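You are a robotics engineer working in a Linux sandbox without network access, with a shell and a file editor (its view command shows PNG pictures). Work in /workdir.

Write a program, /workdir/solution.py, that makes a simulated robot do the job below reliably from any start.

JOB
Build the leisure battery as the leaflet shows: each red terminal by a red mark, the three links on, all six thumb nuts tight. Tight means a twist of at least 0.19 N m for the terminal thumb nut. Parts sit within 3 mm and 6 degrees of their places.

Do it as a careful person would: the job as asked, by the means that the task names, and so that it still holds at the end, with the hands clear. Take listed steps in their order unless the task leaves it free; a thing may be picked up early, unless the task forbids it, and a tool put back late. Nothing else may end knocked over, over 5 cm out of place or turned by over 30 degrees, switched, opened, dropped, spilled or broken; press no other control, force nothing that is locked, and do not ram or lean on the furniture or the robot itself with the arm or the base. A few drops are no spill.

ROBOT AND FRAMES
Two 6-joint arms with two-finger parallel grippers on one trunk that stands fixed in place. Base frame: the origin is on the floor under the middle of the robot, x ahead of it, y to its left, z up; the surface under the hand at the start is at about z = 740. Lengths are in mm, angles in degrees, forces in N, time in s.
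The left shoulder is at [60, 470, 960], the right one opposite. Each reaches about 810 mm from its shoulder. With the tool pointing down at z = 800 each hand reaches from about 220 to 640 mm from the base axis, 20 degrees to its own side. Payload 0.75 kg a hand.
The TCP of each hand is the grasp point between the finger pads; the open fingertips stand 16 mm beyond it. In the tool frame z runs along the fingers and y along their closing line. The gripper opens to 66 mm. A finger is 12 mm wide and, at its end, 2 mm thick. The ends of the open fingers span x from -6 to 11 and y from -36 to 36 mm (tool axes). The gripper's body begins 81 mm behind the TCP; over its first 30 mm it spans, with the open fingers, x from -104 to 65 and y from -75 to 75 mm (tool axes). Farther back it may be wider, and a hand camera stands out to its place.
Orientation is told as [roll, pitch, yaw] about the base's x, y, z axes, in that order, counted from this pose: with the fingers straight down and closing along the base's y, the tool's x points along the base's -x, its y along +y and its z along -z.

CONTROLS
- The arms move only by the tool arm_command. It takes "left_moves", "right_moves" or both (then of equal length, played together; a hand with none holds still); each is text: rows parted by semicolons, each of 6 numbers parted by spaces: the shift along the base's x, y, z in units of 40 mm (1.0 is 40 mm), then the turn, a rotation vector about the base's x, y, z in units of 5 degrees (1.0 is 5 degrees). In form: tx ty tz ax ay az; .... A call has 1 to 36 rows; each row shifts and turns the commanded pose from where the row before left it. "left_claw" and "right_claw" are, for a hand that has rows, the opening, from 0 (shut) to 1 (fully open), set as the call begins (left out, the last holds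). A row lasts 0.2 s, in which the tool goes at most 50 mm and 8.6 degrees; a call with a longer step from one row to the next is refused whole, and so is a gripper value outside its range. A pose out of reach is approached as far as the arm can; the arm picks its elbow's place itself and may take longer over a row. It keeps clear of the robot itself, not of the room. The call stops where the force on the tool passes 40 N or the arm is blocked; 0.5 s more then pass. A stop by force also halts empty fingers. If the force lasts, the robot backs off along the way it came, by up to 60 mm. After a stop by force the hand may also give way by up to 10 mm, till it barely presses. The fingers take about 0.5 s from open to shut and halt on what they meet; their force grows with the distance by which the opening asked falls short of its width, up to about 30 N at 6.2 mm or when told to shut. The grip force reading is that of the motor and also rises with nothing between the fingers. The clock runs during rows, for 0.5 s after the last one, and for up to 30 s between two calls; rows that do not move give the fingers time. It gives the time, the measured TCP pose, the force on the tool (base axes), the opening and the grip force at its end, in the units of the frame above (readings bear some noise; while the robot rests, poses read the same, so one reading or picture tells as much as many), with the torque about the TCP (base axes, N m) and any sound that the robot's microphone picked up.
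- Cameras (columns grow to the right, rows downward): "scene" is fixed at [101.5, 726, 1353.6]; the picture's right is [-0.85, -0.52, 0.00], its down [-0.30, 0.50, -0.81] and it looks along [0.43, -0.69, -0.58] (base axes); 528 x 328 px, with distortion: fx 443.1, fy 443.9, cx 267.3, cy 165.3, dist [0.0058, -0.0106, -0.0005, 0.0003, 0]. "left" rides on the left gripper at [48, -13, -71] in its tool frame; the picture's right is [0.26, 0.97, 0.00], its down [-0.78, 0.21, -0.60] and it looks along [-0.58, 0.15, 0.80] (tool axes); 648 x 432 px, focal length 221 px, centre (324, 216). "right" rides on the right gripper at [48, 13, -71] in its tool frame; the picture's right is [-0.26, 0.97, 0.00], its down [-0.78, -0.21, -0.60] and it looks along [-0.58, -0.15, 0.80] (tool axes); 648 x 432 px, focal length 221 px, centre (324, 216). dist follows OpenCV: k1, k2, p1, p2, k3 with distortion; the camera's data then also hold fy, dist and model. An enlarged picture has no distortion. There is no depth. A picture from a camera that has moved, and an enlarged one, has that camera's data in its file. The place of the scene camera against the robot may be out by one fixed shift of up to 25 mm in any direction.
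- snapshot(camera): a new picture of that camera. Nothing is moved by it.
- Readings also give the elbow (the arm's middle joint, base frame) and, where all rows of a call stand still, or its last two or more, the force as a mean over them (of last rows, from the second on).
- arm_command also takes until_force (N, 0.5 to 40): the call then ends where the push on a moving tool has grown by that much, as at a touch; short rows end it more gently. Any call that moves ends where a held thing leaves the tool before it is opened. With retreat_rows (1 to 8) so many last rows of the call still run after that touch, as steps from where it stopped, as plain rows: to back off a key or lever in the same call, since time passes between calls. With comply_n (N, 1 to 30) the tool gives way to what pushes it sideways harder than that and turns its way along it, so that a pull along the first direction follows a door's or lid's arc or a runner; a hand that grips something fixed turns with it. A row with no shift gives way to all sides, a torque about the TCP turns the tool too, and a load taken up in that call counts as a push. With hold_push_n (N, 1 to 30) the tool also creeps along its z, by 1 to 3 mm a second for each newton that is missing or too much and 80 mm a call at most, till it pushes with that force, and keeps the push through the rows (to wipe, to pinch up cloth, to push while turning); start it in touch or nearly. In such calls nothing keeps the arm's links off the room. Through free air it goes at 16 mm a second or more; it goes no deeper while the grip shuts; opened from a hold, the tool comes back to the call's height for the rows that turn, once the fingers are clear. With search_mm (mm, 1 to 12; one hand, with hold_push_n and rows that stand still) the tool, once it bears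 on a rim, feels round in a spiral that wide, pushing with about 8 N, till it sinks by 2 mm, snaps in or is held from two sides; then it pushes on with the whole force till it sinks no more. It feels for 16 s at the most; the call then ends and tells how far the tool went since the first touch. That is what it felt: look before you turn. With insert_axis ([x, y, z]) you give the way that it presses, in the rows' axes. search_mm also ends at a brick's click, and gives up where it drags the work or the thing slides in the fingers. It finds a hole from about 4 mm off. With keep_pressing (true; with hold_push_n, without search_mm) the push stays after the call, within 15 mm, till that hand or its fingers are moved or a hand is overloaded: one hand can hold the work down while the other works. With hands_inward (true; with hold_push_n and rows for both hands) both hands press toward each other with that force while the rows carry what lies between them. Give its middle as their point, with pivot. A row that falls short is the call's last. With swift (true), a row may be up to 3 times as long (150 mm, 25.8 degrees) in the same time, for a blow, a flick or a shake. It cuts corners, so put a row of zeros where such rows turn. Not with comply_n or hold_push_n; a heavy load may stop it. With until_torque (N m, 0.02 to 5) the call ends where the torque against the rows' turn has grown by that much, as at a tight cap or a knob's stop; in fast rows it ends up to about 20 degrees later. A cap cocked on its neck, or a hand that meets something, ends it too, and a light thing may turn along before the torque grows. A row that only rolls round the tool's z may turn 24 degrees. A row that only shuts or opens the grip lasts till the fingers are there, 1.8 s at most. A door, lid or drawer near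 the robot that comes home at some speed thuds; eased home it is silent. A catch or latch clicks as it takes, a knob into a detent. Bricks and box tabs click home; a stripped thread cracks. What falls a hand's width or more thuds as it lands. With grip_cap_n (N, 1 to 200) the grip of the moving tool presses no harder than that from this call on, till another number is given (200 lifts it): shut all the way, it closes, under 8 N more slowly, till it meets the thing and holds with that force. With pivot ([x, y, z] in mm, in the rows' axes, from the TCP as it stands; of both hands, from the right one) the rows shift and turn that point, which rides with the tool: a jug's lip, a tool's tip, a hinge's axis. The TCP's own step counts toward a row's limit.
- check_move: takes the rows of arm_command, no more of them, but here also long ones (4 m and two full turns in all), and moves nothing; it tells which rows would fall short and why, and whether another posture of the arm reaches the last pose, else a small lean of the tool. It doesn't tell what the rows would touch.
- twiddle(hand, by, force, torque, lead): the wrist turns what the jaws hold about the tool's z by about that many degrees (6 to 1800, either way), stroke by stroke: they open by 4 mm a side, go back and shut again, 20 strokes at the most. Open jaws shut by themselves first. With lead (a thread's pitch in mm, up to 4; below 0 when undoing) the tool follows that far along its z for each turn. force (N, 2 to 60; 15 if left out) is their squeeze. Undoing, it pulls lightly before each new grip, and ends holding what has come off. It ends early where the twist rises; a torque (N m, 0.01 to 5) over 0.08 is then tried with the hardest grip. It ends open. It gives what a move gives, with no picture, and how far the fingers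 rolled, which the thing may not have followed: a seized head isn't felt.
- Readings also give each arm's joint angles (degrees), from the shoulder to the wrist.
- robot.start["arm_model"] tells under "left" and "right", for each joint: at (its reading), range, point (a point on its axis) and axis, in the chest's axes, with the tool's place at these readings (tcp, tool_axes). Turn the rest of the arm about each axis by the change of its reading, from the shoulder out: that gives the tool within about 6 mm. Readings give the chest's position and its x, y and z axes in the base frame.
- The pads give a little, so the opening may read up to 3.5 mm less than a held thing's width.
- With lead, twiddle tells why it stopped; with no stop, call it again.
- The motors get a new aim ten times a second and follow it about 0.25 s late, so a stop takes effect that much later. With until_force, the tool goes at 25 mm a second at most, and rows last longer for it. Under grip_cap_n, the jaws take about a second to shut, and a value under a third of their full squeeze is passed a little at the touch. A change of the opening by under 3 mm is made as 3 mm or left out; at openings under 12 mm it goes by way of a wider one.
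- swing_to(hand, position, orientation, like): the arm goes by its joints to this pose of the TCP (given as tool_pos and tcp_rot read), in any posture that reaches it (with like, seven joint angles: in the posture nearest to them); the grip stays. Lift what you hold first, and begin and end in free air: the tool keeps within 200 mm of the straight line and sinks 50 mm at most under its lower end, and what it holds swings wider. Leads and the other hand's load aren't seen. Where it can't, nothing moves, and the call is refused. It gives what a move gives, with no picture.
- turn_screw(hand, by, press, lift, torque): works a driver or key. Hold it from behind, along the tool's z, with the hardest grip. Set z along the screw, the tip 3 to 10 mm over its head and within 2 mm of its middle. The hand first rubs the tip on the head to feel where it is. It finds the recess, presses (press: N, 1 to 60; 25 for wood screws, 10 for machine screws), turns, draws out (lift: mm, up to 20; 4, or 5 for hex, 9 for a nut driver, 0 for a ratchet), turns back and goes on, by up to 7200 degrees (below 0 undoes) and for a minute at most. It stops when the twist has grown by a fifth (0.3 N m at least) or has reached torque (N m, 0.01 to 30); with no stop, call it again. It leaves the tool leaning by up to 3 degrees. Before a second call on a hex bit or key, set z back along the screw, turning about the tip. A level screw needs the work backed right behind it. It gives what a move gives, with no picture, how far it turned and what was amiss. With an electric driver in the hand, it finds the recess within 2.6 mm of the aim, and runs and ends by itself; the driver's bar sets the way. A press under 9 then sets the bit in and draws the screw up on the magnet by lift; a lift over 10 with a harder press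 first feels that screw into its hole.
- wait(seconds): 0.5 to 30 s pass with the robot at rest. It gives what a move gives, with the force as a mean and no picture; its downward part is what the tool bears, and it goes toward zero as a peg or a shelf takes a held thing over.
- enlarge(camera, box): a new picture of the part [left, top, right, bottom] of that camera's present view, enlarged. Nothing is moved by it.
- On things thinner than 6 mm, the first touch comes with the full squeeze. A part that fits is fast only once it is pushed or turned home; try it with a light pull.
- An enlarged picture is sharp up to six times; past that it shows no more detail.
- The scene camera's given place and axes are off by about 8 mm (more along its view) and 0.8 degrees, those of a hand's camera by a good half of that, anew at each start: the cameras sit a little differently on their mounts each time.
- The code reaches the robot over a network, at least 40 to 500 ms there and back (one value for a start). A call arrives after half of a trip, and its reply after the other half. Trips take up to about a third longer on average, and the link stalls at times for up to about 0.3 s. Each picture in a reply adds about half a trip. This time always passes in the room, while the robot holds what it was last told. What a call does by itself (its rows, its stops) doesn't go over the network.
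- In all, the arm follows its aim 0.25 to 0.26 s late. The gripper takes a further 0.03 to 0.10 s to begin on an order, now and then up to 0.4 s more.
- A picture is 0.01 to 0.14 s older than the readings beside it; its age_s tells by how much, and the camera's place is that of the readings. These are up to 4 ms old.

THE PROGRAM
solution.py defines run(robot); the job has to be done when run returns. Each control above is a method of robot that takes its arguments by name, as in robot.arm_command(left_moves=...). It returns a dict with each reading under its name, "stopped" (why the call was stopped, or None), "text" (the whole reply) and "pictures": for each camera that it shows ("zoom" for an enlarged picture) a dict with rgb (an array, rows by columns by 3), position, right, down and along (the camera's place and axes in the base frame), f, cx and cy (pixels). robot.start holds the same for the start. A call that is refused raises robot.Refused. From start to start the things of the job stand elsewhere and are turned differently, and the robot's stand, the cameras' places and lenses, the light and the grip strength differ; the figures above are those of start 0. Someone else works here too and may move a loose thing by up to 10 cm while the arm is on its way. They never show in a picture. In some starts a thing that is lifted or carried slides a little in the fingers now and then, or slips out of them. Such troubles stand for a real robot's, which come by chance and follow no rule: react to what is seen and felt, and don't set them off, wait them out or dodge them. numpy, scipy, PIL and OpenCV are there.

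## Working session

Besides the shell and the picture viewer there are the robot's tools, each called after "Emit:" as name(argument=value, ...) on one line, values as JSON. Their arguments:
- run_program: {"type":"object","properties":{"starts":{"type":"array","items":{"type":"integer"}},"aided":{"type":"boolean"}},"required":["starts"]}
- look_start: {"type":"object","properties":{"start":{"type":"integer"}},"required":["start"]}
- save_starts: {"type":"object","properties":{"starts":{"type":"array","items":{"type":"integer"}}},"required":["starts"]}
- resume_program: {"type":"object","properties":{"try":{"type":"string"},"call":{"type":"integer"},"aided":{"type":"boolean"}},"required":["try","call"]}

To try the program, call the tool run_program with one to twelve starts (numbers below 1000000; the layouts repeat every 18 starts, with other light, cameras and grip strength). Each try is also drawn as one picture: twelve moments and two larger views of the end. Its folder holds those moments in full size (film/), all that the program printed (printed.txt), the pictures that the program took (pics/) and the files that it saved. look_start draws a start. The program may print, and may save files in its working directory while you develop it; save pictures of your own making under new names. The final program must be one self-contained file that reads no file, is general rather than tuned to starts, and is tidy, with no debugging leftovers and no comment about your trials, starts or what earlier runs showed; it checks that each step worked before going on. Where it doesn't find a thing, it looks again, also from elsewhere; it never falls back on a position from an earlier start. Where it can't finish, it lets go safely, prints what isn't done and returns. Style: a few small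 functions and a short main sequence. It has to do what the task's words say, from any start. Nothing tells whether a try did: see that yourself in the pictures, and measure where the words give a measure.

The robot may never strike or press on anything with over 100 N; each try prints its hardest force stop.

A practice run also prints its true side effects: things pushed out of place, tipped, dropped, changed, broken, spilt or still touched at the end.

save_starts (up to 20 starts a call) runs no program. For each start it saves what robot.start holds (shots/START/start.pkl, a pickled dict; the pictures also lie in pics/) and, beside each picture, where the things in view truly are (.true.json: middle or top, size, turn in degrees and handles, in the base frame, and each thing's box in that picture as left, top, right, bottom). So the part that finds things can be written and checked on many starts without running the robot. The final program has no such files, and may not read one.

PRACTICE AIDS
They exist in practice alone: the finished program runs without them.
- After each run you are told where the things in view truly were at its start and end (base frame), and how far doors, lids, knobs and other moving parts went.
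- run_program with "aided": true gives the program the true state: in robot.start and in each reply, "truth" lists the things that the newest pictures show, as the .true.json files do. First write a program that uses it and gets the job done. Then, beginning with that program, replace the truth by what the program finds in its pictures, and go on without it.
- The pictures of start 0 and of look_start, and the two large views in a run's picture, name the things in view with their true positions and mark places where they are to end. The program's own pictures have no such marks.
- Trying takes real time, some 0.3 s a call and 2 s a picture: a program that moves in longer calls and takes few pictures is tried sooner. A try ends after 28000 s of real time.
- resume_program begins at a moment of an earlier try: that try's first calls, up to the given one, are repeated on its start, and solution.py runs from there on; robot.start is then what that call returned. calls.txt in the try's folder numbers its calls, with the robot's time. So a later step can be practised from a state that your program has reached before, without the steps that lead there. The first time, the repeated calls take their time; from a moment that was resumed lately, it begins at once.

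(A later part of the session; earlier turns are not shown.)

```bash
cd /workdir; ls; ls src dev; wc -l src/*.py; cat src/g_build.py
```

```text
dev
pics
runs
shots
solution.py
src
start0
tmp
dev:
__pycache__
calls.py
collect.py
data.py
dbg.py
dip.py
dips.py
dp.sh
ds.py
e1.py
ed.py
exp_dip.py
exp_link.py
final.py
fit0.py
fit1.py
fit2.py
fric.py
fric2.py
fric3.py
jt.py
lay.py
lib.py
main.py
mk.py
mon.sh
moves.py
ov.py
replay.py
sheet.py
snug.py
stub.py
t1.py
t10.py
t11.py
t12.py
t13.py
t2.py
t3.py
t4.py
t5.py
t6.py
t7.py
t8.py
t9.py
tap.py
tcheck.py
tcol.py
tdips.py
tfall.py
tly.py
tmap.py
tn.py
tn2.py
tplan.py
tr.py
tslips.py
tsurvey.py
tsurvey2.py
vis.py
xp.py

src:
__pycache__
a_motion.py
b_shapes.py
c_vision.py
d_bench.py
e_hands.py
f_plan.py
g_build.py
  215 src/a_motion.py
  167 src/b_shapes.py
  303 src/c_vision.py
  173 src/d_bench.py
  208 src/e_hands.py
  190 src/f_plan.py
  248 src/g_build.py
 1504 total


# ---------------------------------------------------------------- building

TIGHT, WRIST_FRICTION = 0.19, 0.05
NUT_TURNS, WRIST_RANGE = 6.0, 165.0
LEADING, TIPPED = np.array([20.0, 45.0, 0.0]), (-6, 9)
DIP = (((-3.5, -4, -3.5), TIPPED, 2.2), ((-3.5, 3, -4.5), TIPPED, 1.5), ((-3, 3, -7), TIPPED, 4.5),
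       ((2, 3, -8), TIPPED, 4), ((1.5, 2, -20), (0, 0), 0))


def compare(bench, arm, part, seat, least=0.5):
    """Looks at the part and the battery together; gives how far the part lies off its seat."""
    case = bench.case
    if arm.load:
        part.pose = arm.pose @ arm.hold
    middle = shift(seat[0, 3] / 2, 0, RIM) if part.shape.heavy else seat
    around = apply(case.pose @ middle, list(product((-75, 75), (-55, 55), [0])))
    view = look(arm, np.vstack([apply(part.pose, part.shape.edges[:, :3]), around]))
    battery = track(view, bench.battery(part), case.pose, [(part.shape, part.pose)])
    others = [(battery.shape, battery.pose)]
    seen = in_hand(view, arm, others) if arm.load else track(
        view, part.shape, battery.pose @ inv(case.pose) @ part.pose, others, lean=1, height=4)
    error = inv(battery.pose @ seat) @ seen.pose
    DBG("compare", seen.share, seen.count, battery.share, battery.count, "err", error[:3, 3], turn_of(error[:3, :3]), "case", (battery.pose - case.pose)[:3, 3], "hold", (inv(view.tool) @ seen.pose)[:3, 3], view=view, items=[(seen.shape, seen.pose), (battery.shape, battery.pose)])  #DBG
    if battery.share < 0.55 or battery.count < 20:
        raise Trouble("the case is not where it was")
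    if seen.share < least:
        raise Trouble("the %s is not as it should be" % part.shape.name)
    arm.hold = inv(view.tool) @ seen.pose
    level(battery)
    bench.note(case, battery.footing)
    part.pose = case.pose @ seat @ error
    return apply(error, part.shape.middle) - part.shape.middle


def holding(bench, arm, seat, offset):
    """The tool's pose that has the held part off its seat by that offset, given in the case's axes."""
    return bench.case.pose @ frame(seat[:3, 3]) @ offset @ frame(rotation=seat[:3, :3]) @ inv(arm.hold)


def offset_from(bench, arm, seat):
    """Where the foot of the held part lies from its seat, in the case's axes."""
    return (inv(bench.case.pose) @ arm.pose @ arm.hold)[:3, 3] - seat[:3, 3]


def lower(bench, arm, seat, end, step, patience=3):
    """Creeps down towards that height over the seat, righting the aim at each step, until the part bears."""
    stalls, height = 0, offset_from(bench, arm, seat)[2]
    while height > end and stalls < patience:
        if arm.move(holding(bench, arm, seat, shift(z=height - step)), step=step):
            break
        before, height = height, offset_from(bench, arm, seat)[2]
        stalls = stalls + 1 if before - height < 1 else 0
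        DBG("lower", offset_from(bench, arm, seat), np.array(arm.reply[arm.side + "_contact_force"]))  #DBG


def over_bay(bench, arm, seat, x, y, z, tipped=(0, 0)):
    """The tool's pose that has the held cell's leading corner so far off its corner of the bay's mouth."""
    tipping = shift(*LEADING) @ spin(*tipped) @ shift(*-LEADING)
    return holding(bench, arm, seat, shift(x, y, RIM - FLOOR + z) @ tipping)


def dip(bench, arm, seat):
    """Hangs the tipped cell's low corner into the bay, brings it up against one wall, lets it down onto the rim,
    slides it to the other wall and rights the cell there. Tells if it went in."""
    corner = apply(arm.hold, LEADING @ seat[:3, :3])

    def place():
        return apply(inv(bench.case.pose) @ arm.pose, corner) - seat[:3, 3] - LEADING - (0, 0, RIM - FLOOR)
    arm.reach(over_bay(bench, arm, seat, -3.5, -5, 4, TIPPED), 1.5, corner, step=8, tries=2)
    DBG("high", place(), np.array(arm.reply[arm.side + "_contact_force"]))  #DBG
    for (x, y, z), tipped, depth in DIP:
        for _ in range(3):
            arm.move(over_bay(bench, arm, seat, x, y, min(z, place()[2] - 0.5), tipped), step=3)
            DBG("slide" if place()[2] < -depth else "again", place(), np.array(arm.reply[arm.side + "_contact_force"]))  #DBG
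            if place()[2] < -depth:
                break
        else:
            return False
    return offset_from(bench, arm, seat)[2] < RIM - FLOOR - 12


def insert_cell(bench, arm, seat):
    """Lets the held cell down into its bay, lifting it out and aiming anew when it catches."""
    cell = arm.load
    travel(bench, arm, over_bay(bench, arm, seat, 18, 0, 22))
    for attempt in range(10):
        compare(bench, arm, cell, seat)
        arm.reach(over_bay(bench, arm, seat, 0, -4, 10, TIPPED), 2, arm.hold[:3, 3], step=10, tries=2)
        compare(bench, arm, cell, seat)
        if dip(bench, arm, seat):
            lower(bench, arm, seat, -3, 6, 2)
            if compare(bench, arm, cell, seat)[2] < 2.5:
                DBG("RESULT cell", attempt)  #DBG
                return
        arm.reach(over_bay(bench, arm, seat, 3, 0, 16), 4, step=8, tries=3)
    raise Trouble("the %s does not go into its bay" % cell.shape.name)


def set_on_studs(bench, arm, seat):
    """Lowers the held link or nut onto its studs, lifting it and aiming anew when it lands on their tips.
    A nut that won't lift is held by its thread."""
    part = arm.load
    start, end, low_enough = (16, 3.5, 8.9) if part.shape is NUT else (18, 0.5, 4.4)
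    travel(bench, arm, holding(bench, arm, seat, shift(z=start + 12)))
    for attempt in range(10):
        if compare(bench, arm, part, seat)[2] < 10.5 and part.shape is NUT:
            return
        arm.reach(holding(bench, arm, seat, shift(z=start)), 1.5, arm.hold[:3, 3], step=10, tries=2)
        compare(bench, arm, part, seat)
        lower(bench, arm, seat, end, 2.3)
        error = compare(bench, arm, part, seat)
        aside = np.hypot(*error[:2])
        if error[2] + aside / 2 < low_enough and aside < 2.8:
            DBG("RESULT", part.shape.name, attempt, error)  #DBG
            return
        arm.reach(holding(bench, arm, seat, shift(z=start + 4)), 3, step=6, tries=2)
    raise Trouble("the %s does not go onto its stud" % part.shape.name)


def regrip(bench, arm, nut):
    """Lets go of the nut, turns the wrist back above it and comes down round it again. Gives the nut's height."""
    def over(height):
        place = apply(bench.case.pose @ nut.seat, (0, 0, height + 16))
        return upright(*place[:2], yaw_of(arm.pose @ DOWN), place[2]) @ DOWN @ shift(-2.5)
    arm.load = None
    arm.grasp(37)
    arm.roll(-WRIST_RANGE, first=arm.rows([over(33)], 8))
    height = compare(bench, arm, nut, nut.seat)[2]
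    arm.move(over(height + 26), step=10)
    arm.reach(over(max(height + 13.5, 15)), 1.3, (0, 0, 12), tries=3, step=6)
    return height


def snug(arm):
    """Turns on by a few degrees at a time until the twist is well over what is asked. Gives the twist felt."""
    felt = [0.0, 0.0]
    while len(felt) < 10 and min(felt[-2:]) < 0.3 and max(felt) < 0.4 and arm.joints[5] < 168 and arm.gap > 22:
        arm.roll(arm.joints[5] + 3)
        felt.append(arm.twist)
    DBG("snug", np.array(felt[2:]) * 100, arm.gap)  #DBG
    return max(np.mean(sorted(felt)[-2:]), max(felt) - 0.08) - WRIST_FRICTION


def tighten(bench, arm, nut):
    """Runs the nut down stroke by stroke, slowly near the end, until it is low and the twist shows it tight."""
    turns, height = 0.0, NUT_TURNS
    for stroke in range(16):
        if stroke or not arm.load:
            height = regrip(bench, arm, nut)
        before, near_end = arm.joints[5], turns > NUT_TURNS - 1.4 or height < 0.3
        stopped = arm.roll(WRIST_RANGE, 10.5 if near_end else 24, [STILL] * 2, claw=0, until_torque=0.15)
        turns += (arm.joints[5] - before) / 360
        DBG("stroke", stroke, height, turns, arm.gap, arm.twist, (inv(bench.case.pose @ nut.seat) @ arm.pose)[:3, 3])  #DBG
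        if stopped and snug(arm) > TIGHT:
            DBG("RESULT tight", turns)  #DBG
            return let_go(arm)
    raise Trouble("the nut does not come tight")


def hover(bench, arm, part):
    """Holds the open hand over a part in the case."""
    arm.grip = min(FITTING_GRIPS[part.shape.kind], key=lambda grip: abs(arm.solve(part.pose @ grip.pose)[5]))
    travel(bench, arm, shift(z=arm.grip.clear + 20) @ part.pose @ arm.grip.pose, claw=44)


def part_on(bench, arm, shape, seat):
    """The part on that seat, if there is one. Where a part is missing from the table, the seat is looked at."""
    for part in bench.seated():
        if part.shape is shape and apart(part.seat, seat) < 1:
            hover(bench, arm, part)
            return part
    count = sum(t.shape.kind == shape.kind for t in bench.things)
    if count < WANTED[shape.kind] and not too_far(bench, bench.case, bench.case.pose):
        part = Thing(shape, bench.case.pose @ seat @ shift(z=NUT_TURNS * (shape is NUT)))
        hover(bench, arm, part)
        with suppress(Trouble):
            error = compare(bench, arm, part, seat, least=0.8)
            if np.hypot(*error[:2]) < 3 and -3 < error[2] < (9 if shape is NUT else 3):
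                part.seat = seat
                bench.things.append(part)
                return part
    return None


def install(bench, shape, seat):
    """Puts a part of that shape on that seat, unless one is there, and checks that it sits."""
    arm = bench.left
    part = part_on(bench, arm, shape, seat)
    if part is None:
        set_right(bench, shape)
        gather(bench)
        seat = fetch(bench, shape, seat)
        part = arm.load
        (insert_cell if shape.heavy else set_on_studs)(bench, arm, seat)
        part.seat = seat
    if shape is NUT:
        tighten(bench, arm, part)
    elif arm.load:
        let_go(arm)
    if abs(compare(bench, arm, part, part.seat)).max() > 3:
        raise Trouble("the %s does not sit right" % shape.name)


def free_hands(bench):
    """Stands what a hand still holds back where it was taken from, and opens both hands."""
    for arm in bench.arms:
        if arm.load and arm.load.seat is None and arm.load is not bench.case:
            arm.move(shift(z=25) @ arm.pose, step=8)
            put(bench, arm, arm.load.home)
        arm.load, arm.weight = None, 0.0
        if arm.pose[2, 3] < 950:
            arm.grasp(max(arm.gap + 12, 34))


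STEPS = ([(shape, shift(x, 0, FLOOR) @ spin(z=90 - 90 * side))
          for shape, x, side in zip((MINUS_CELL, LINK_CELL, LINK_CELL, PLUS_CELL), BAY_X, STUD_SIDE)]
         + [(LINK, shift(BAY_X[bay] + 23, STUD_Y * STUD_SIDE[bay], WASHER)) for bay in range(3)]
         + [(NUT, shift(BAY_X[bay + k], STUD_Y * STUD_SIDE[bay], WASHER + 2.5)) for bay in range(3) for k in (0, 1)])


def persist(bench, shape, seat):
    """Installs the part; after any trouble it frees the hands, looks at the table again and tries anew."""
    for attempt in range(7):
        try:
            if attempt or not bench.case:
                free_hands(bench)
                bench.survey()
            install(bench, shape, seat)
            DBG("DONE", shape.name, max(a.reply["t"] for a in bench.arms), save=bench)  #DBG
            return True
        except (Trouble, ValueError, bench.left.robot.Refused) as trouble:
            print("Looking again:", trouble)
            DBG("TROUBLE", shape.name, repr(trouble))  #DBG
    return False


def run(robot):
    robot = TAP(robot)  #DBG
    bench, steps = Bench(robot), list(STEPS)
    while steps and persist(bench, *steps[0]):
        steps.pop(0)
    with suppress(Trouble, robot.Refused):
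        free_hands(bench)
    for arm in bench.arms:
        bench.park(arm, 66)
    print("Not done: " + ", ".join(shape.name for shape, _ in steps) if steps else "The battery is built.")
```

```bash
cd /workdir; cat src/a_motion.py src/b_shapes.py
```

```text
"""Builds the leisure battery: four cells into the case, three links on, six thumb nuts tight."""
from contextlib import suppress
from itertools import product

import cv2
import numpy as np
from scipy import ndimage, optimize
from scipy.spatial.transform import Rotation

TABLE = 740.0
UP = np.array([0.0, 0.0, 1.0])


class Trouble(Exception):
    """A step did not work out."""


# ---------------------------------------------------------------- geometry

def turn(vector):
    return cv2.Rodrigues(np.radians(np.asarray(vector, float)))[0]


def turn_of(rotation):
    return Rotation.from_matrix(rotation).as_rotvec(degrees=True)


def frame(position=(0, 0, 0), rotation=np.eye(3)):
    pose = np.eye(4)
    pose[:3, :3], pose[:3, 3] = rotation, position
    return pose


def shift(x=0.0, y=0.0, z=0.0):
    return frame((x, y, z))


def spin(x=0.0, y=0.0, z=0.0):
    return frame(rotation=turn((x, y, z)))


def upright(x, y, yaw=0.0, z=TABLE):
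    return shift(x, y, z) @ spin(z=yaw)


def apply(pose, points):
    return np.asarray(points, float) @ pose[:3, :3].T + pose[:3, 3]


def yaw_of(pose):
    return np.degrees(np.arctan2(pose[1, 0], pose[0, 0]))


def lean_of(pose):
    return np.degrees(np.arccos(np.clip(pose[2, 2], -1, 1)))


def turned_by(a, b, turns=360):
    """How far pose b is turned from pose a, for a thing that looks the same after that many degrees."""
    return (yaw_of(inv(a) @ b) + turns / 2) % turns - turns / 2


def apart(a, b):
    """Level distance between two poses."""
    return float(np.hypot(*(a[:2, 3] - b[:2, 3])))


inv = np.linalg.inv
DOWN = spin(y=180)


# ---------------------------------------------------------------- arms

UPPER_ARM, FOREARM, HAND = np.array([60.0, 0.0, 300.0]), 300.0, 199.7
FRICTION = np.array([0.11, 0.8, 0.38, 0.13, 0.23, 0.13])
STRETCH = 598.0
STILL = np.zeros(6)


def lead(q, slack, weight):
    """How far each joint's aim has to lie off its place: against the arm's weight, a cell's weight and friction."""
    upper, fore, hand = np.cos(np.radians([q[1] - 79, q[1] + q[2], q[1] + q[2] + q[4]]))
    own = [0, 0.9 * upper + 0.5 * fore, 0.3 * fore + 0.6 * hand, 0, 0, 0]
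    load = [0, 0.78 * upper + 0.77 * fore + 0.5 * hand, 1.2 * fore + 0.8 * hand, 0, 1.5 * hand, 0]
    return FRICTION * slack * (1 + weight * np.array([0, 0.2, 0.35, 0, 0.1, 0])) - own - weight * np.array(load)


class Arm:
    """One arm. Poses are true ones as far as known: bias holds how far the joints lie off their readings."""

    def __init__(self, robot, side):
        self.robot, self.side = robot, side
        self.sign = 1 if side == "left" else -1
        self.shoulder = np.array([60.0, 470.0 * self.sign, 960.0])
        along = np.array([-0.5772, 0.1525 * self.sign, 0.8023])
        right = np.array([0.2555 * self.sign, 0.9668, 0.0])
        self.mount = frame((48.1, -12.7 * self.sign, -70.8), np.c_[right, np.cross(along, right), along])
        self.usual_bias, self.bias, self.slack = np.zeros((3, 6))
        self.load, self.grip, self.hold, self.weight, self.calibrated = None, None, None, 0.0, False
        self.read(robot.start)

    def read(self, reply):
        rotation = Rotation.from_euler("xyz", reply[self.side + "_tcp_rot"], degrees=True).as_matrix()
        self.joints = self.solve(frame(reply[self.side + "_tool_pos"], rotation) @ DOWN)
        self.gap = reply[self.side + "_finger_gap"]
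        self.squeeze, self.twist = reply[self.side + "_gripper_force"], reply[self.side + "_wrist_torque"][2]
        self.reply = reply

    def forward(self, q):
        upper = turn((0, 0, q[0])) @ turn((0, q[1], 0))
        fore = upper @ turn((0, q[2], 0))
        hand = fore @ turn((q[3], 0, 0)) @ turn((0, q[4], 0)) @ turn((q[5], 0, 0))
        position = self.shoulder + upper @ UPPER_ARM + fore[:, 0] * FOREARM + hand[:, 0] * HAND
        return frame(position, hand @ turn((0, 90, 0)))

    def wrist(self, pose):
        return pose[:3, 3] - pose[:3, 2] * HAND - self.shoulder

    def solve(self, pose, stretch=605.9):
        w, upper = self.wrist(pose), np.linalg.norm(UPPER_ARM)
        span = min(np.linalg.norm(w), stretch)
        rise = np.arctan2(w[2], np.hypot(w[0], w[1]))
        above = np.arccos((upper ** 2 + span ** 2 - FOREARM ** 2) / (2 * upper * span))
        below = np.arccos((FOREARM ** 2 + span ** 2 - upper ** 2) / (2 * FOREARM * span))
        waist, fore = np.degrees([np.arctan2(w[1], w[0]), below - rise])
        shoulder = np.degrees(np.arctan2(UPPER_ARM[2], UPPER_ARM[0]) - rise - above)
        m = (turn((0, 0, waist)) @ turn((0, fore, 0))).T @ pose[:3, :3] @ turn((0, -90, 0))
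        hand = [np.arctan2(m[1, 0], -m[2, 0]), np.arccos(np.clip(m[0, 0], -1, 1)), np.arctan2(m[0, 1], m[0, 2])]
        return np.r_[waist, shoulder, fore - shoulder, np.degrees(hand)]

    @property
    def pose(self):
        return self.forward(self.joints + self.bias)

    @property
    def aim(self):
        return self.forward(self.joints + lead(self.joints, self.slack, self.weight))

    def path(self, first, goal, step):
        """Joint readings along the straight way to the goal, with the wrist turning the way its range allows."""
        last = self.solve(goal, STRETCH) - self.bias
        a, b = self.forward(first)[:3, 3], self.forward(last)[:3, 3]
        change = last - first
        angle = np.hypot(change[0] - change[5], change[1] + change[2] + change[4]) + abs(change[3])
        count = int(np.ceil(max(np.linalg.norm(b - a) / step, angle / 6.5, 1)))
        shares = np.arange(1, count + 1) / count
        return [self.solve(frame(a + (b - a) * s, self.forward(first + change * s)[:3, :3]), 601) for s in shares]

    def rows(self, goals, step, weight=None):
        """Rows that go straight from goal to goal, leading each joint by its sag and friction."""
        rows, before = [], self.joints
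        told = self.aim
        self.weight = self.weight if weight is None else weight
        for goal in goals:
            for joints in self.path(before, goal, step):
                self.slack = np.clip(self.slack + (joints - before) / 0.1, -1, 1)
                pose = self.forward(joints + lead(joints, self.slack, self.weight))
                row = np.r_[(pose[:3, 3] - told[:3, 3]) / 40, turn_of(pose[:3, :3] @ told[:3, :3].T) / 5]
                parts = int(np.ceil(max(np.linalg.norm(row[:3]) / 1.24, np.linalg.norm(row[3:]) / 1.7,
                                        abs(joints - before)[2] / (2.5 if self.weight else 6), 1e-9)))
                rows += [row / parts] * parts
                told, before = pose, joints
        return rows

    def play(self, rows, claw=None, **options):
        """Plays the rows and lets the hand come to rest. Tells why it was stopped, if it was."""
        if claw is not None:
            options[self.side + "_claw"] = float(np.clip(claw / 66, 0, 1))
        rows = [*rows, STILL]
        for k in range(0, len(rows), 36):
            options[self.side + "_moves"] = ";".join(" ".join("%.5f" % v for v in row) for row in rows[k:k + 36])
            self.read(self.robot.arm_command(**options))
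            if self.reply["stopped"]: DBG("STOP", self.side, self.pose[:3, 3], self.reply["stopped"][:90])  #DBG
            if self.load and self.gap < self.grip.width / 2:
                name, self.load, self.weight = self.load.shape.name, None, 0.0
                raise Trouble("the %s slipped out of the fingers" % name)
            if self.reply["stopped"]:
                return self.reply["stopped"]
        return None

    def move(self, *goals, step=35.0, weight=None, claw=None):
        return self.play(self.rows(goals, step, weight), claw)

    def roll(self, to, rate=24.0, first=(), **options):
        """Turns the wrist alone to that angle, by rate degrees a row, after the first rows."""
        angle = to - self.joints[5]
        count = int(abs(angle) // rate) + 1
        self.slack[5] = np.sign(angle)
        row = np.r_[0, 0, 0, self.aim[:3, 2] * angle / count / 5]
        return self.play([*first] + [row] * count, swift=True, **options)

    def reach(self, goal, within=1.0, point=(0, 0, 0), tries=5, **options):
        """Moves to the goal and corrects until the point (tool frame) lies within so many mm of its place."""
        for _ in range(tries):
            stopped = self.move(goal, **options)
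            error = inv(goal) @ self.pose
            miss = (apply(error, point) - point) * (1, 1, 0.4)
            DBG("reach", self.side, apply(error, point) - point, turn_of(error[:3, :3]), self.joints + self.bias - self.solve(goal))  #DBG
            if stopped or max(np.linalg.norm(miss), np.linalg.norm(turn_of(error[:3, :3])) * 0.8) < within:
                break
        return stopped

    def grasp(self, width):
        """Sets the fingers to that width in mm while the hand stands still."""
        return self.play([STILL], width)

    def span(self, pose):
        """How far the arm is stretched with the tool at that pose; infinite where its joints can't go there."""
        w, q = self.wrist(pose), self.solve(pose)
        allowed = np.hypot(w[0], w[1]) > 170 and abs(q[5] - self.bias[5]) < 167 and abs(q[3]) < 100 and 12 < q[4] < 120
        return np.linalg.norm(w) if allowed else np.inf

    def distance(self, points):
        """Level distance from the shoulder."""
        return np.linalg.norm(np.asarray(points)[..., :2] - self.shoulder[:2], axis=-1)


# ---------------------------------------------------------------- shapes of the parts

TINTS = {"light": (1 / 3, 1 / 3, 1 / 3), "red": (0.8, -1.2, 0.4), "blue": (-1, 0, 1), "green": (-0.5, 1, -0.5),
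         "yellow": (0.2, 0.8, -1), "white": (0, 0, 1), "any": (0, 0, 0)}
TINTS.update({"not " + name: tuple(-v for v in weights) for name, weights in list(TINTS.items())})
FAR, NEAR, BOTH = UP, -UP, 0 * UP
BAY_X = (-87.0, -41.0, 5.0, 51.0)
RIM, FLOOR, STUD_Y, WASHER = 45.0, 7.0, 28.0, 91.0


def line(a, b, inward, tint, count, face=BOTH):
    """Edge samples as rows: point, direction, inward normal, the face that ends there and what the inside has more of.
    An edge with a face counts only where it is part of the outline: an upper face's on the far side, and so on."""
    a, b = np.array(a, float), np.array(b, float)
    along = (b - a) / np.linalg.norm(b - a)
    return [np.r_[a + (b - a) * s, along, inward, face, TINTS[tint]] for s in (np.arange(count) + 1) / (count + 1)]


def oblong(x, y, z, size, tint, counts, face=BOTH):
    w, l = size[0] / 2, size[1] / 2
    return [row for s in (-1, 1) for row in
            line((x - w, y + s * l, z), (x + w, y + s * l, z), (0, -s, 0), tint, counts[0], face)
            + line((x + s * w, y - l, z), (x + s * w, y + l, z), (-s, 0, 0), tint, counts[1], face)]


def circle(x, y, z, radius, tint, count, face=BOTH):
    angles = np.arange(count) * 2 * np.pi / count
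    return [np.r_[x + radius * c, y + radius * s, z, -s, c, 0, -c, -s, 0, face, TINTS[tint]]
            for c, s in zip(np.cos(angles), np.sin(angles))]


def moved(edges, pose):
    edges = np.array(edges)
    return np.c_[apply(pose, edges[:, :3]), (edges[:, 3:12].reshape(-1, 3) @ pose[:3, :3].T).reshape(-1, 9), edges[:, 12:]]


def drum(radius, low, high, tint, count):
    """The outline of an upright cylinder's side and upper end."""
    side = line((radius, 0, low), (radius, 0, high), turn((0, 0, 8))[:, 0] * -1, tint, 4, turn((0, 0, -8))[:, 0])
    return np.vstack([circle(0, 0, high, radius, tint, count, FAR), *(moved(side, spin(z=a)) for a in range(0, 360, 16))])


def block(x, y, size, low, high):
    return [x - size[0] / 2, y - size[1] / 2, low], [x + size[0] / 2, y + size[1] / 2, high]


class Shape:
    """Edges to fit, blocks that fill it, and a patch to spot it by: place, tint, radius, least rough score.
    turns is the angle after which it looks the same, nudges how far round the patch it is sought, and plain the
    share of its edges that glints leave to be seen."""

    def __init__(self, name, edges, blocks=(), key=None, turns=360, nudges=1, plain=1.0):
        self.name, self.kind, self.key = name, name.split()[-1], key
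        self.turns, self.nudges, self.plain = turns, nudges, plain
        self.edges, self.blocks = np.array(edges), np.array(blocks, float).reshape(-1, 2, 3)
        self.middle = self.edges[:, :3].mean(0) * UP
        self.heavy = self.kind in ("case", "cell")


def case_shape():
    edges = oblong(0, 0, RIM, (228, 118), "blue", (18, 9), FAR) + oblong(95, 0, RIM + 3, (28, 90), "green", (4, 12))
    for bay, x in enumerate(BAY_X):
        red = STUD_SIDE[bay]
        edges += oblong(x, 0, RIM, (41.2, 91.2), "not light", (4, 8))
        edges += oblong(x, 52.5 * red, RIM, (26, 9), "red", (5, 2))
        edges += oblong(x, -52.5 * red, RIM, (26, 9), "not light", (3, 1))
    blocks = [block(0, 0, (228, 118), 0, RIM), block(95, 0, (14, 50), RIM, 49.5)]
    return Shape("case", edges, blocks, ((95, 0, RIM + 3), "green", 30, 0.025))


def cell_shape(name, cap):
    """A cell with its red terminal at +y; cap is the side (+1, -1 or 0) whose terminal is capped."""
    edges = oblong(0, 0, 78.2, (39.6, 89.7), "blue", (7, 16), FAR) + circle(0, 0, 95.1, 8.05, "light", 24, FAR)
    blocks = [block(0, 0, (39.6, 89.7), 0, 78.2), block(0, 0, (15, 15), 0, 95.1)]
    for side, tint, radius in ((1, "red", 12), (-1, "not white", 10.5)):
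        y = STUD_Y * side
        edges += circle(0, y, 83.4, 14.05, tint, 26, FAR) + circle(0, y, 80.9, 14.05, tint, 26, NEAR)
        edges += circle(0, y, 99.9, radius, tint, 20, FAR) if side == cap else circle(0, y, 84, 8.1, "white", 24)
        blocks += [block(0, y, (1.8 * radius,) * 2, 0, 99.9) if side == cap else block(0, y, (6, 6), 0, 98)]
    return Shape(name, edges, blocks, ((0, STUD_Y, 95 if cap == 1 else 83), "red", 14, 0.08))


def link_shape():
    edges = oblong(0, 0, 2.3, (65.5, 17.4), "any", (18, 5)) + oblong(0, 0, 11.3, (15.7, 17.8), "yellow", (7, 7), FAR)
    edges += oblong(0, 0, 2.8, (16, 17.8), "yellow", (0, 7))
    edges += circle(-23, 0, 2.3, -4.2, "any", 14, FAR) + circle(23, 0, 2.3, -4.2, "any", 14, FAR)
    return Shape("link", edges, [block(0, 0, (66, 18), 0, 2.3), block(0, 0, (15.7, 17.8), 0, 11.3)],
                 ((0, 0, 12), "yellow", 9, 0.06), 180)


def upturned_link_shape():
    edges = oblong(0, 0, 12, (65.5, 17.4), "any", (18, 6), FAR) + oblong(0, 0, 9.8, (65.5, 17.4), "any", (18, 6), NEAR)
    edges += circle(-23, 0, 12, -4.2, "any", 12) + circle(23, 0, 12, -4.2, "any", 12)
    return Shape("upturned link", edges, [block(0, 0, (64, 16), 11, 12), block(0, 0, (14, 14), 0, 11)],
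                 ((0, 0, 12), "red", 14, 0.06), 180, 3)


def lying_link_shape():
    """A link on its long edge, with its yellow block towards +x."""
    edges = oblong(0, 0, 17.6, (2.8, 65.5), "red", (0, 20), FAR) + oblong(6.6, 0, 16.7, (9.8, 16), "yellow", (5, 7))
    edges += oblong(0, 0, 0.2, (2.8, 65.5), "not light", (0, 20), NEAR)
    for s in (1, -1):
        edges += line((0, 32.8 * s, 0), (0, 32.8 * s, 17.6), (0, -s, 0), "not light", 4)
    return Shape("lying link", edges, [block(0, 0, (1, 18), 1, 17), block(5.8, 0, (9, 15), 0, 16.7)],
                 ((6.6, 0, 16), "yellow", 9, 0.09), nudges=2, plain=0.92)


def nut_shape():
    edges = circle(0, 0, 22, 12.55, "any", 40) + circle(0, 0, 22, 3.17, "not light", 20)
    return Shape("nut", edges, [block(0, 0, (24, 24), 0, 22)], ((0, 0, 22), "not light", 3.2, 0.085), 1)


def upturned_nut_shape():
    edges = circle(0, 0, 11, 12.6, "any", 32, FAR) + circle(0, 0, 0, 12.6, "any", 32, NEAR)
    edges += circle(0, 0, 22, 7.9, "any", 14) + circle(0, 0, 21.2, 3.6, "not light", 16)
    return Shape("upturned nut", edges, [block(0, 0, (17, 17), 0, 11), block(0, 0, (10, 10), 0, 21.2)],
                 ((0, 0, 22), "not light", 3.2, 0.09), 1, plain=0.87)


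def lying_nut_shape(name, tilt, height):
    """A nut on its side, with the middle of its head at that height and its neck towards -x."""
    shoulder = [edge for edge in circle(0, 0, -5.5, 12.5, "any", 28, NEAR) if abs(edge[1]) > 7]
    edges = np.vstack([drum(12.5, -5.5, 5.5, "any", 36), shoulder, moved(drum(7.8, 8.5, 16.5, "any", 20), spin(y=180))])
    blocks = [block(0, 0, (7, 18), 4, 22), block(-9, 0, (9, 10), 4, 14)]
    return Shape(name, moved(edges, shift(z=height) @ spin(y=tilt)), blocks, ((-3, 0, 12), "yellow", 11, 0.09), nudges=3, plain=0.95)


def lying_cell_shape():
    """A cell on its broad side, with its terminals towards +x."""
    top = (0, 0, 39.4, (77, 87.5), "blue")
    edges = oblong(*top, (12, 14), FAR) + oblong(*top, (4, 4), NEAR) + oblong(20, 0, 39.6, (24.2, 60.2), "not blue", (7, 14))
    return Shape("lying cell", edges, [block(0, 0, (77.6, 89.7), 0, 39.4), block(50, 0, (20, 80), 10, 30)],
                 ((-8, 0, 39.4), "blue", 30, 0.1), nudges=5)


def joined(parts, bare=()):
    """One shape of several, given as (shape, pose) and spotted by the last; those in bare only hide what lies behind."""
    edges = [moved(s.edges, pose) for s, pose in parts]
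    blocks = [np.sort(apply(pose, s.blocks), axis=1) for s, pose in [*parts, *bare]]
    (first, _), (last, pose) = parts[0], parts[-1]
    return Shape(first.name, np.vstack(edges), np.vstack(blocks), (apply(pose, last.key[0]), *last.key[1:3], first.key[3]))


def finger_shape(gap):
    edges = []
    for s in (1, -1):
        y = gap / 2 - 0.06
        near, outer, far = (8.5, s * y, 16), (8.5, s * (y + 1.64), 16), (-1.45, s * y, 16)
        edges += line(near, far, (0, 0.7 * s, -0.7), "not light", 6) + line(near, outer, -UP, "not light", 1)
        edges += line(outer, (13.65, s * (y + 13.22), -10), (-1, 0, 0), "not light", 14)
        edges += line(far, (-10.6, s * (y + 2.49), -10), (0, s, 0), "not light", 14)
    return Shape("fingers", edges)


STUD_SIDE = (1, -1, 1, -1)
CASE, LINK, NUT = case_shape(), link_shape(), nut_shape()
MINUS_CELL, LINK_CELL, PLUS_CELL = cell_shape("minus cell", -1), cell_shape("link cell", 0), cell_shape("plus cell", 1)
CELLS = (MINUS_CELL, LINK_CELL, PLUS_CELL)
LYING_CELL = lying_cell_shape()
UPTURNED_NUT = upturned_nut_shape()
LYING_NUT, LEANING_NUT = lying_nut_shape("lying nut", 90, 12.5), lying_nut_shape("leaning nut", 66, 13.7)
UPTURNED_LINK, LYING_LINK = upturned_link_shape(), lying_link_shape()
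FALLEN = (LYING_CELL, UPTURNED_LINK, LYING_LINK, UPTURNED_NUT, LYING_NUT, LEANING_NUT)
FINGER = np.array([(9.5, -0.7, 17), (9.5, 3, 17), (-2.5, -0.7, 17), (-2.5, 3, 17), (15, 14, -10), (-12, 2, -10),
                   (23, 38, -52), (23, 5, -52), (-32, 5, -60), (-32, 45, -60)])
```

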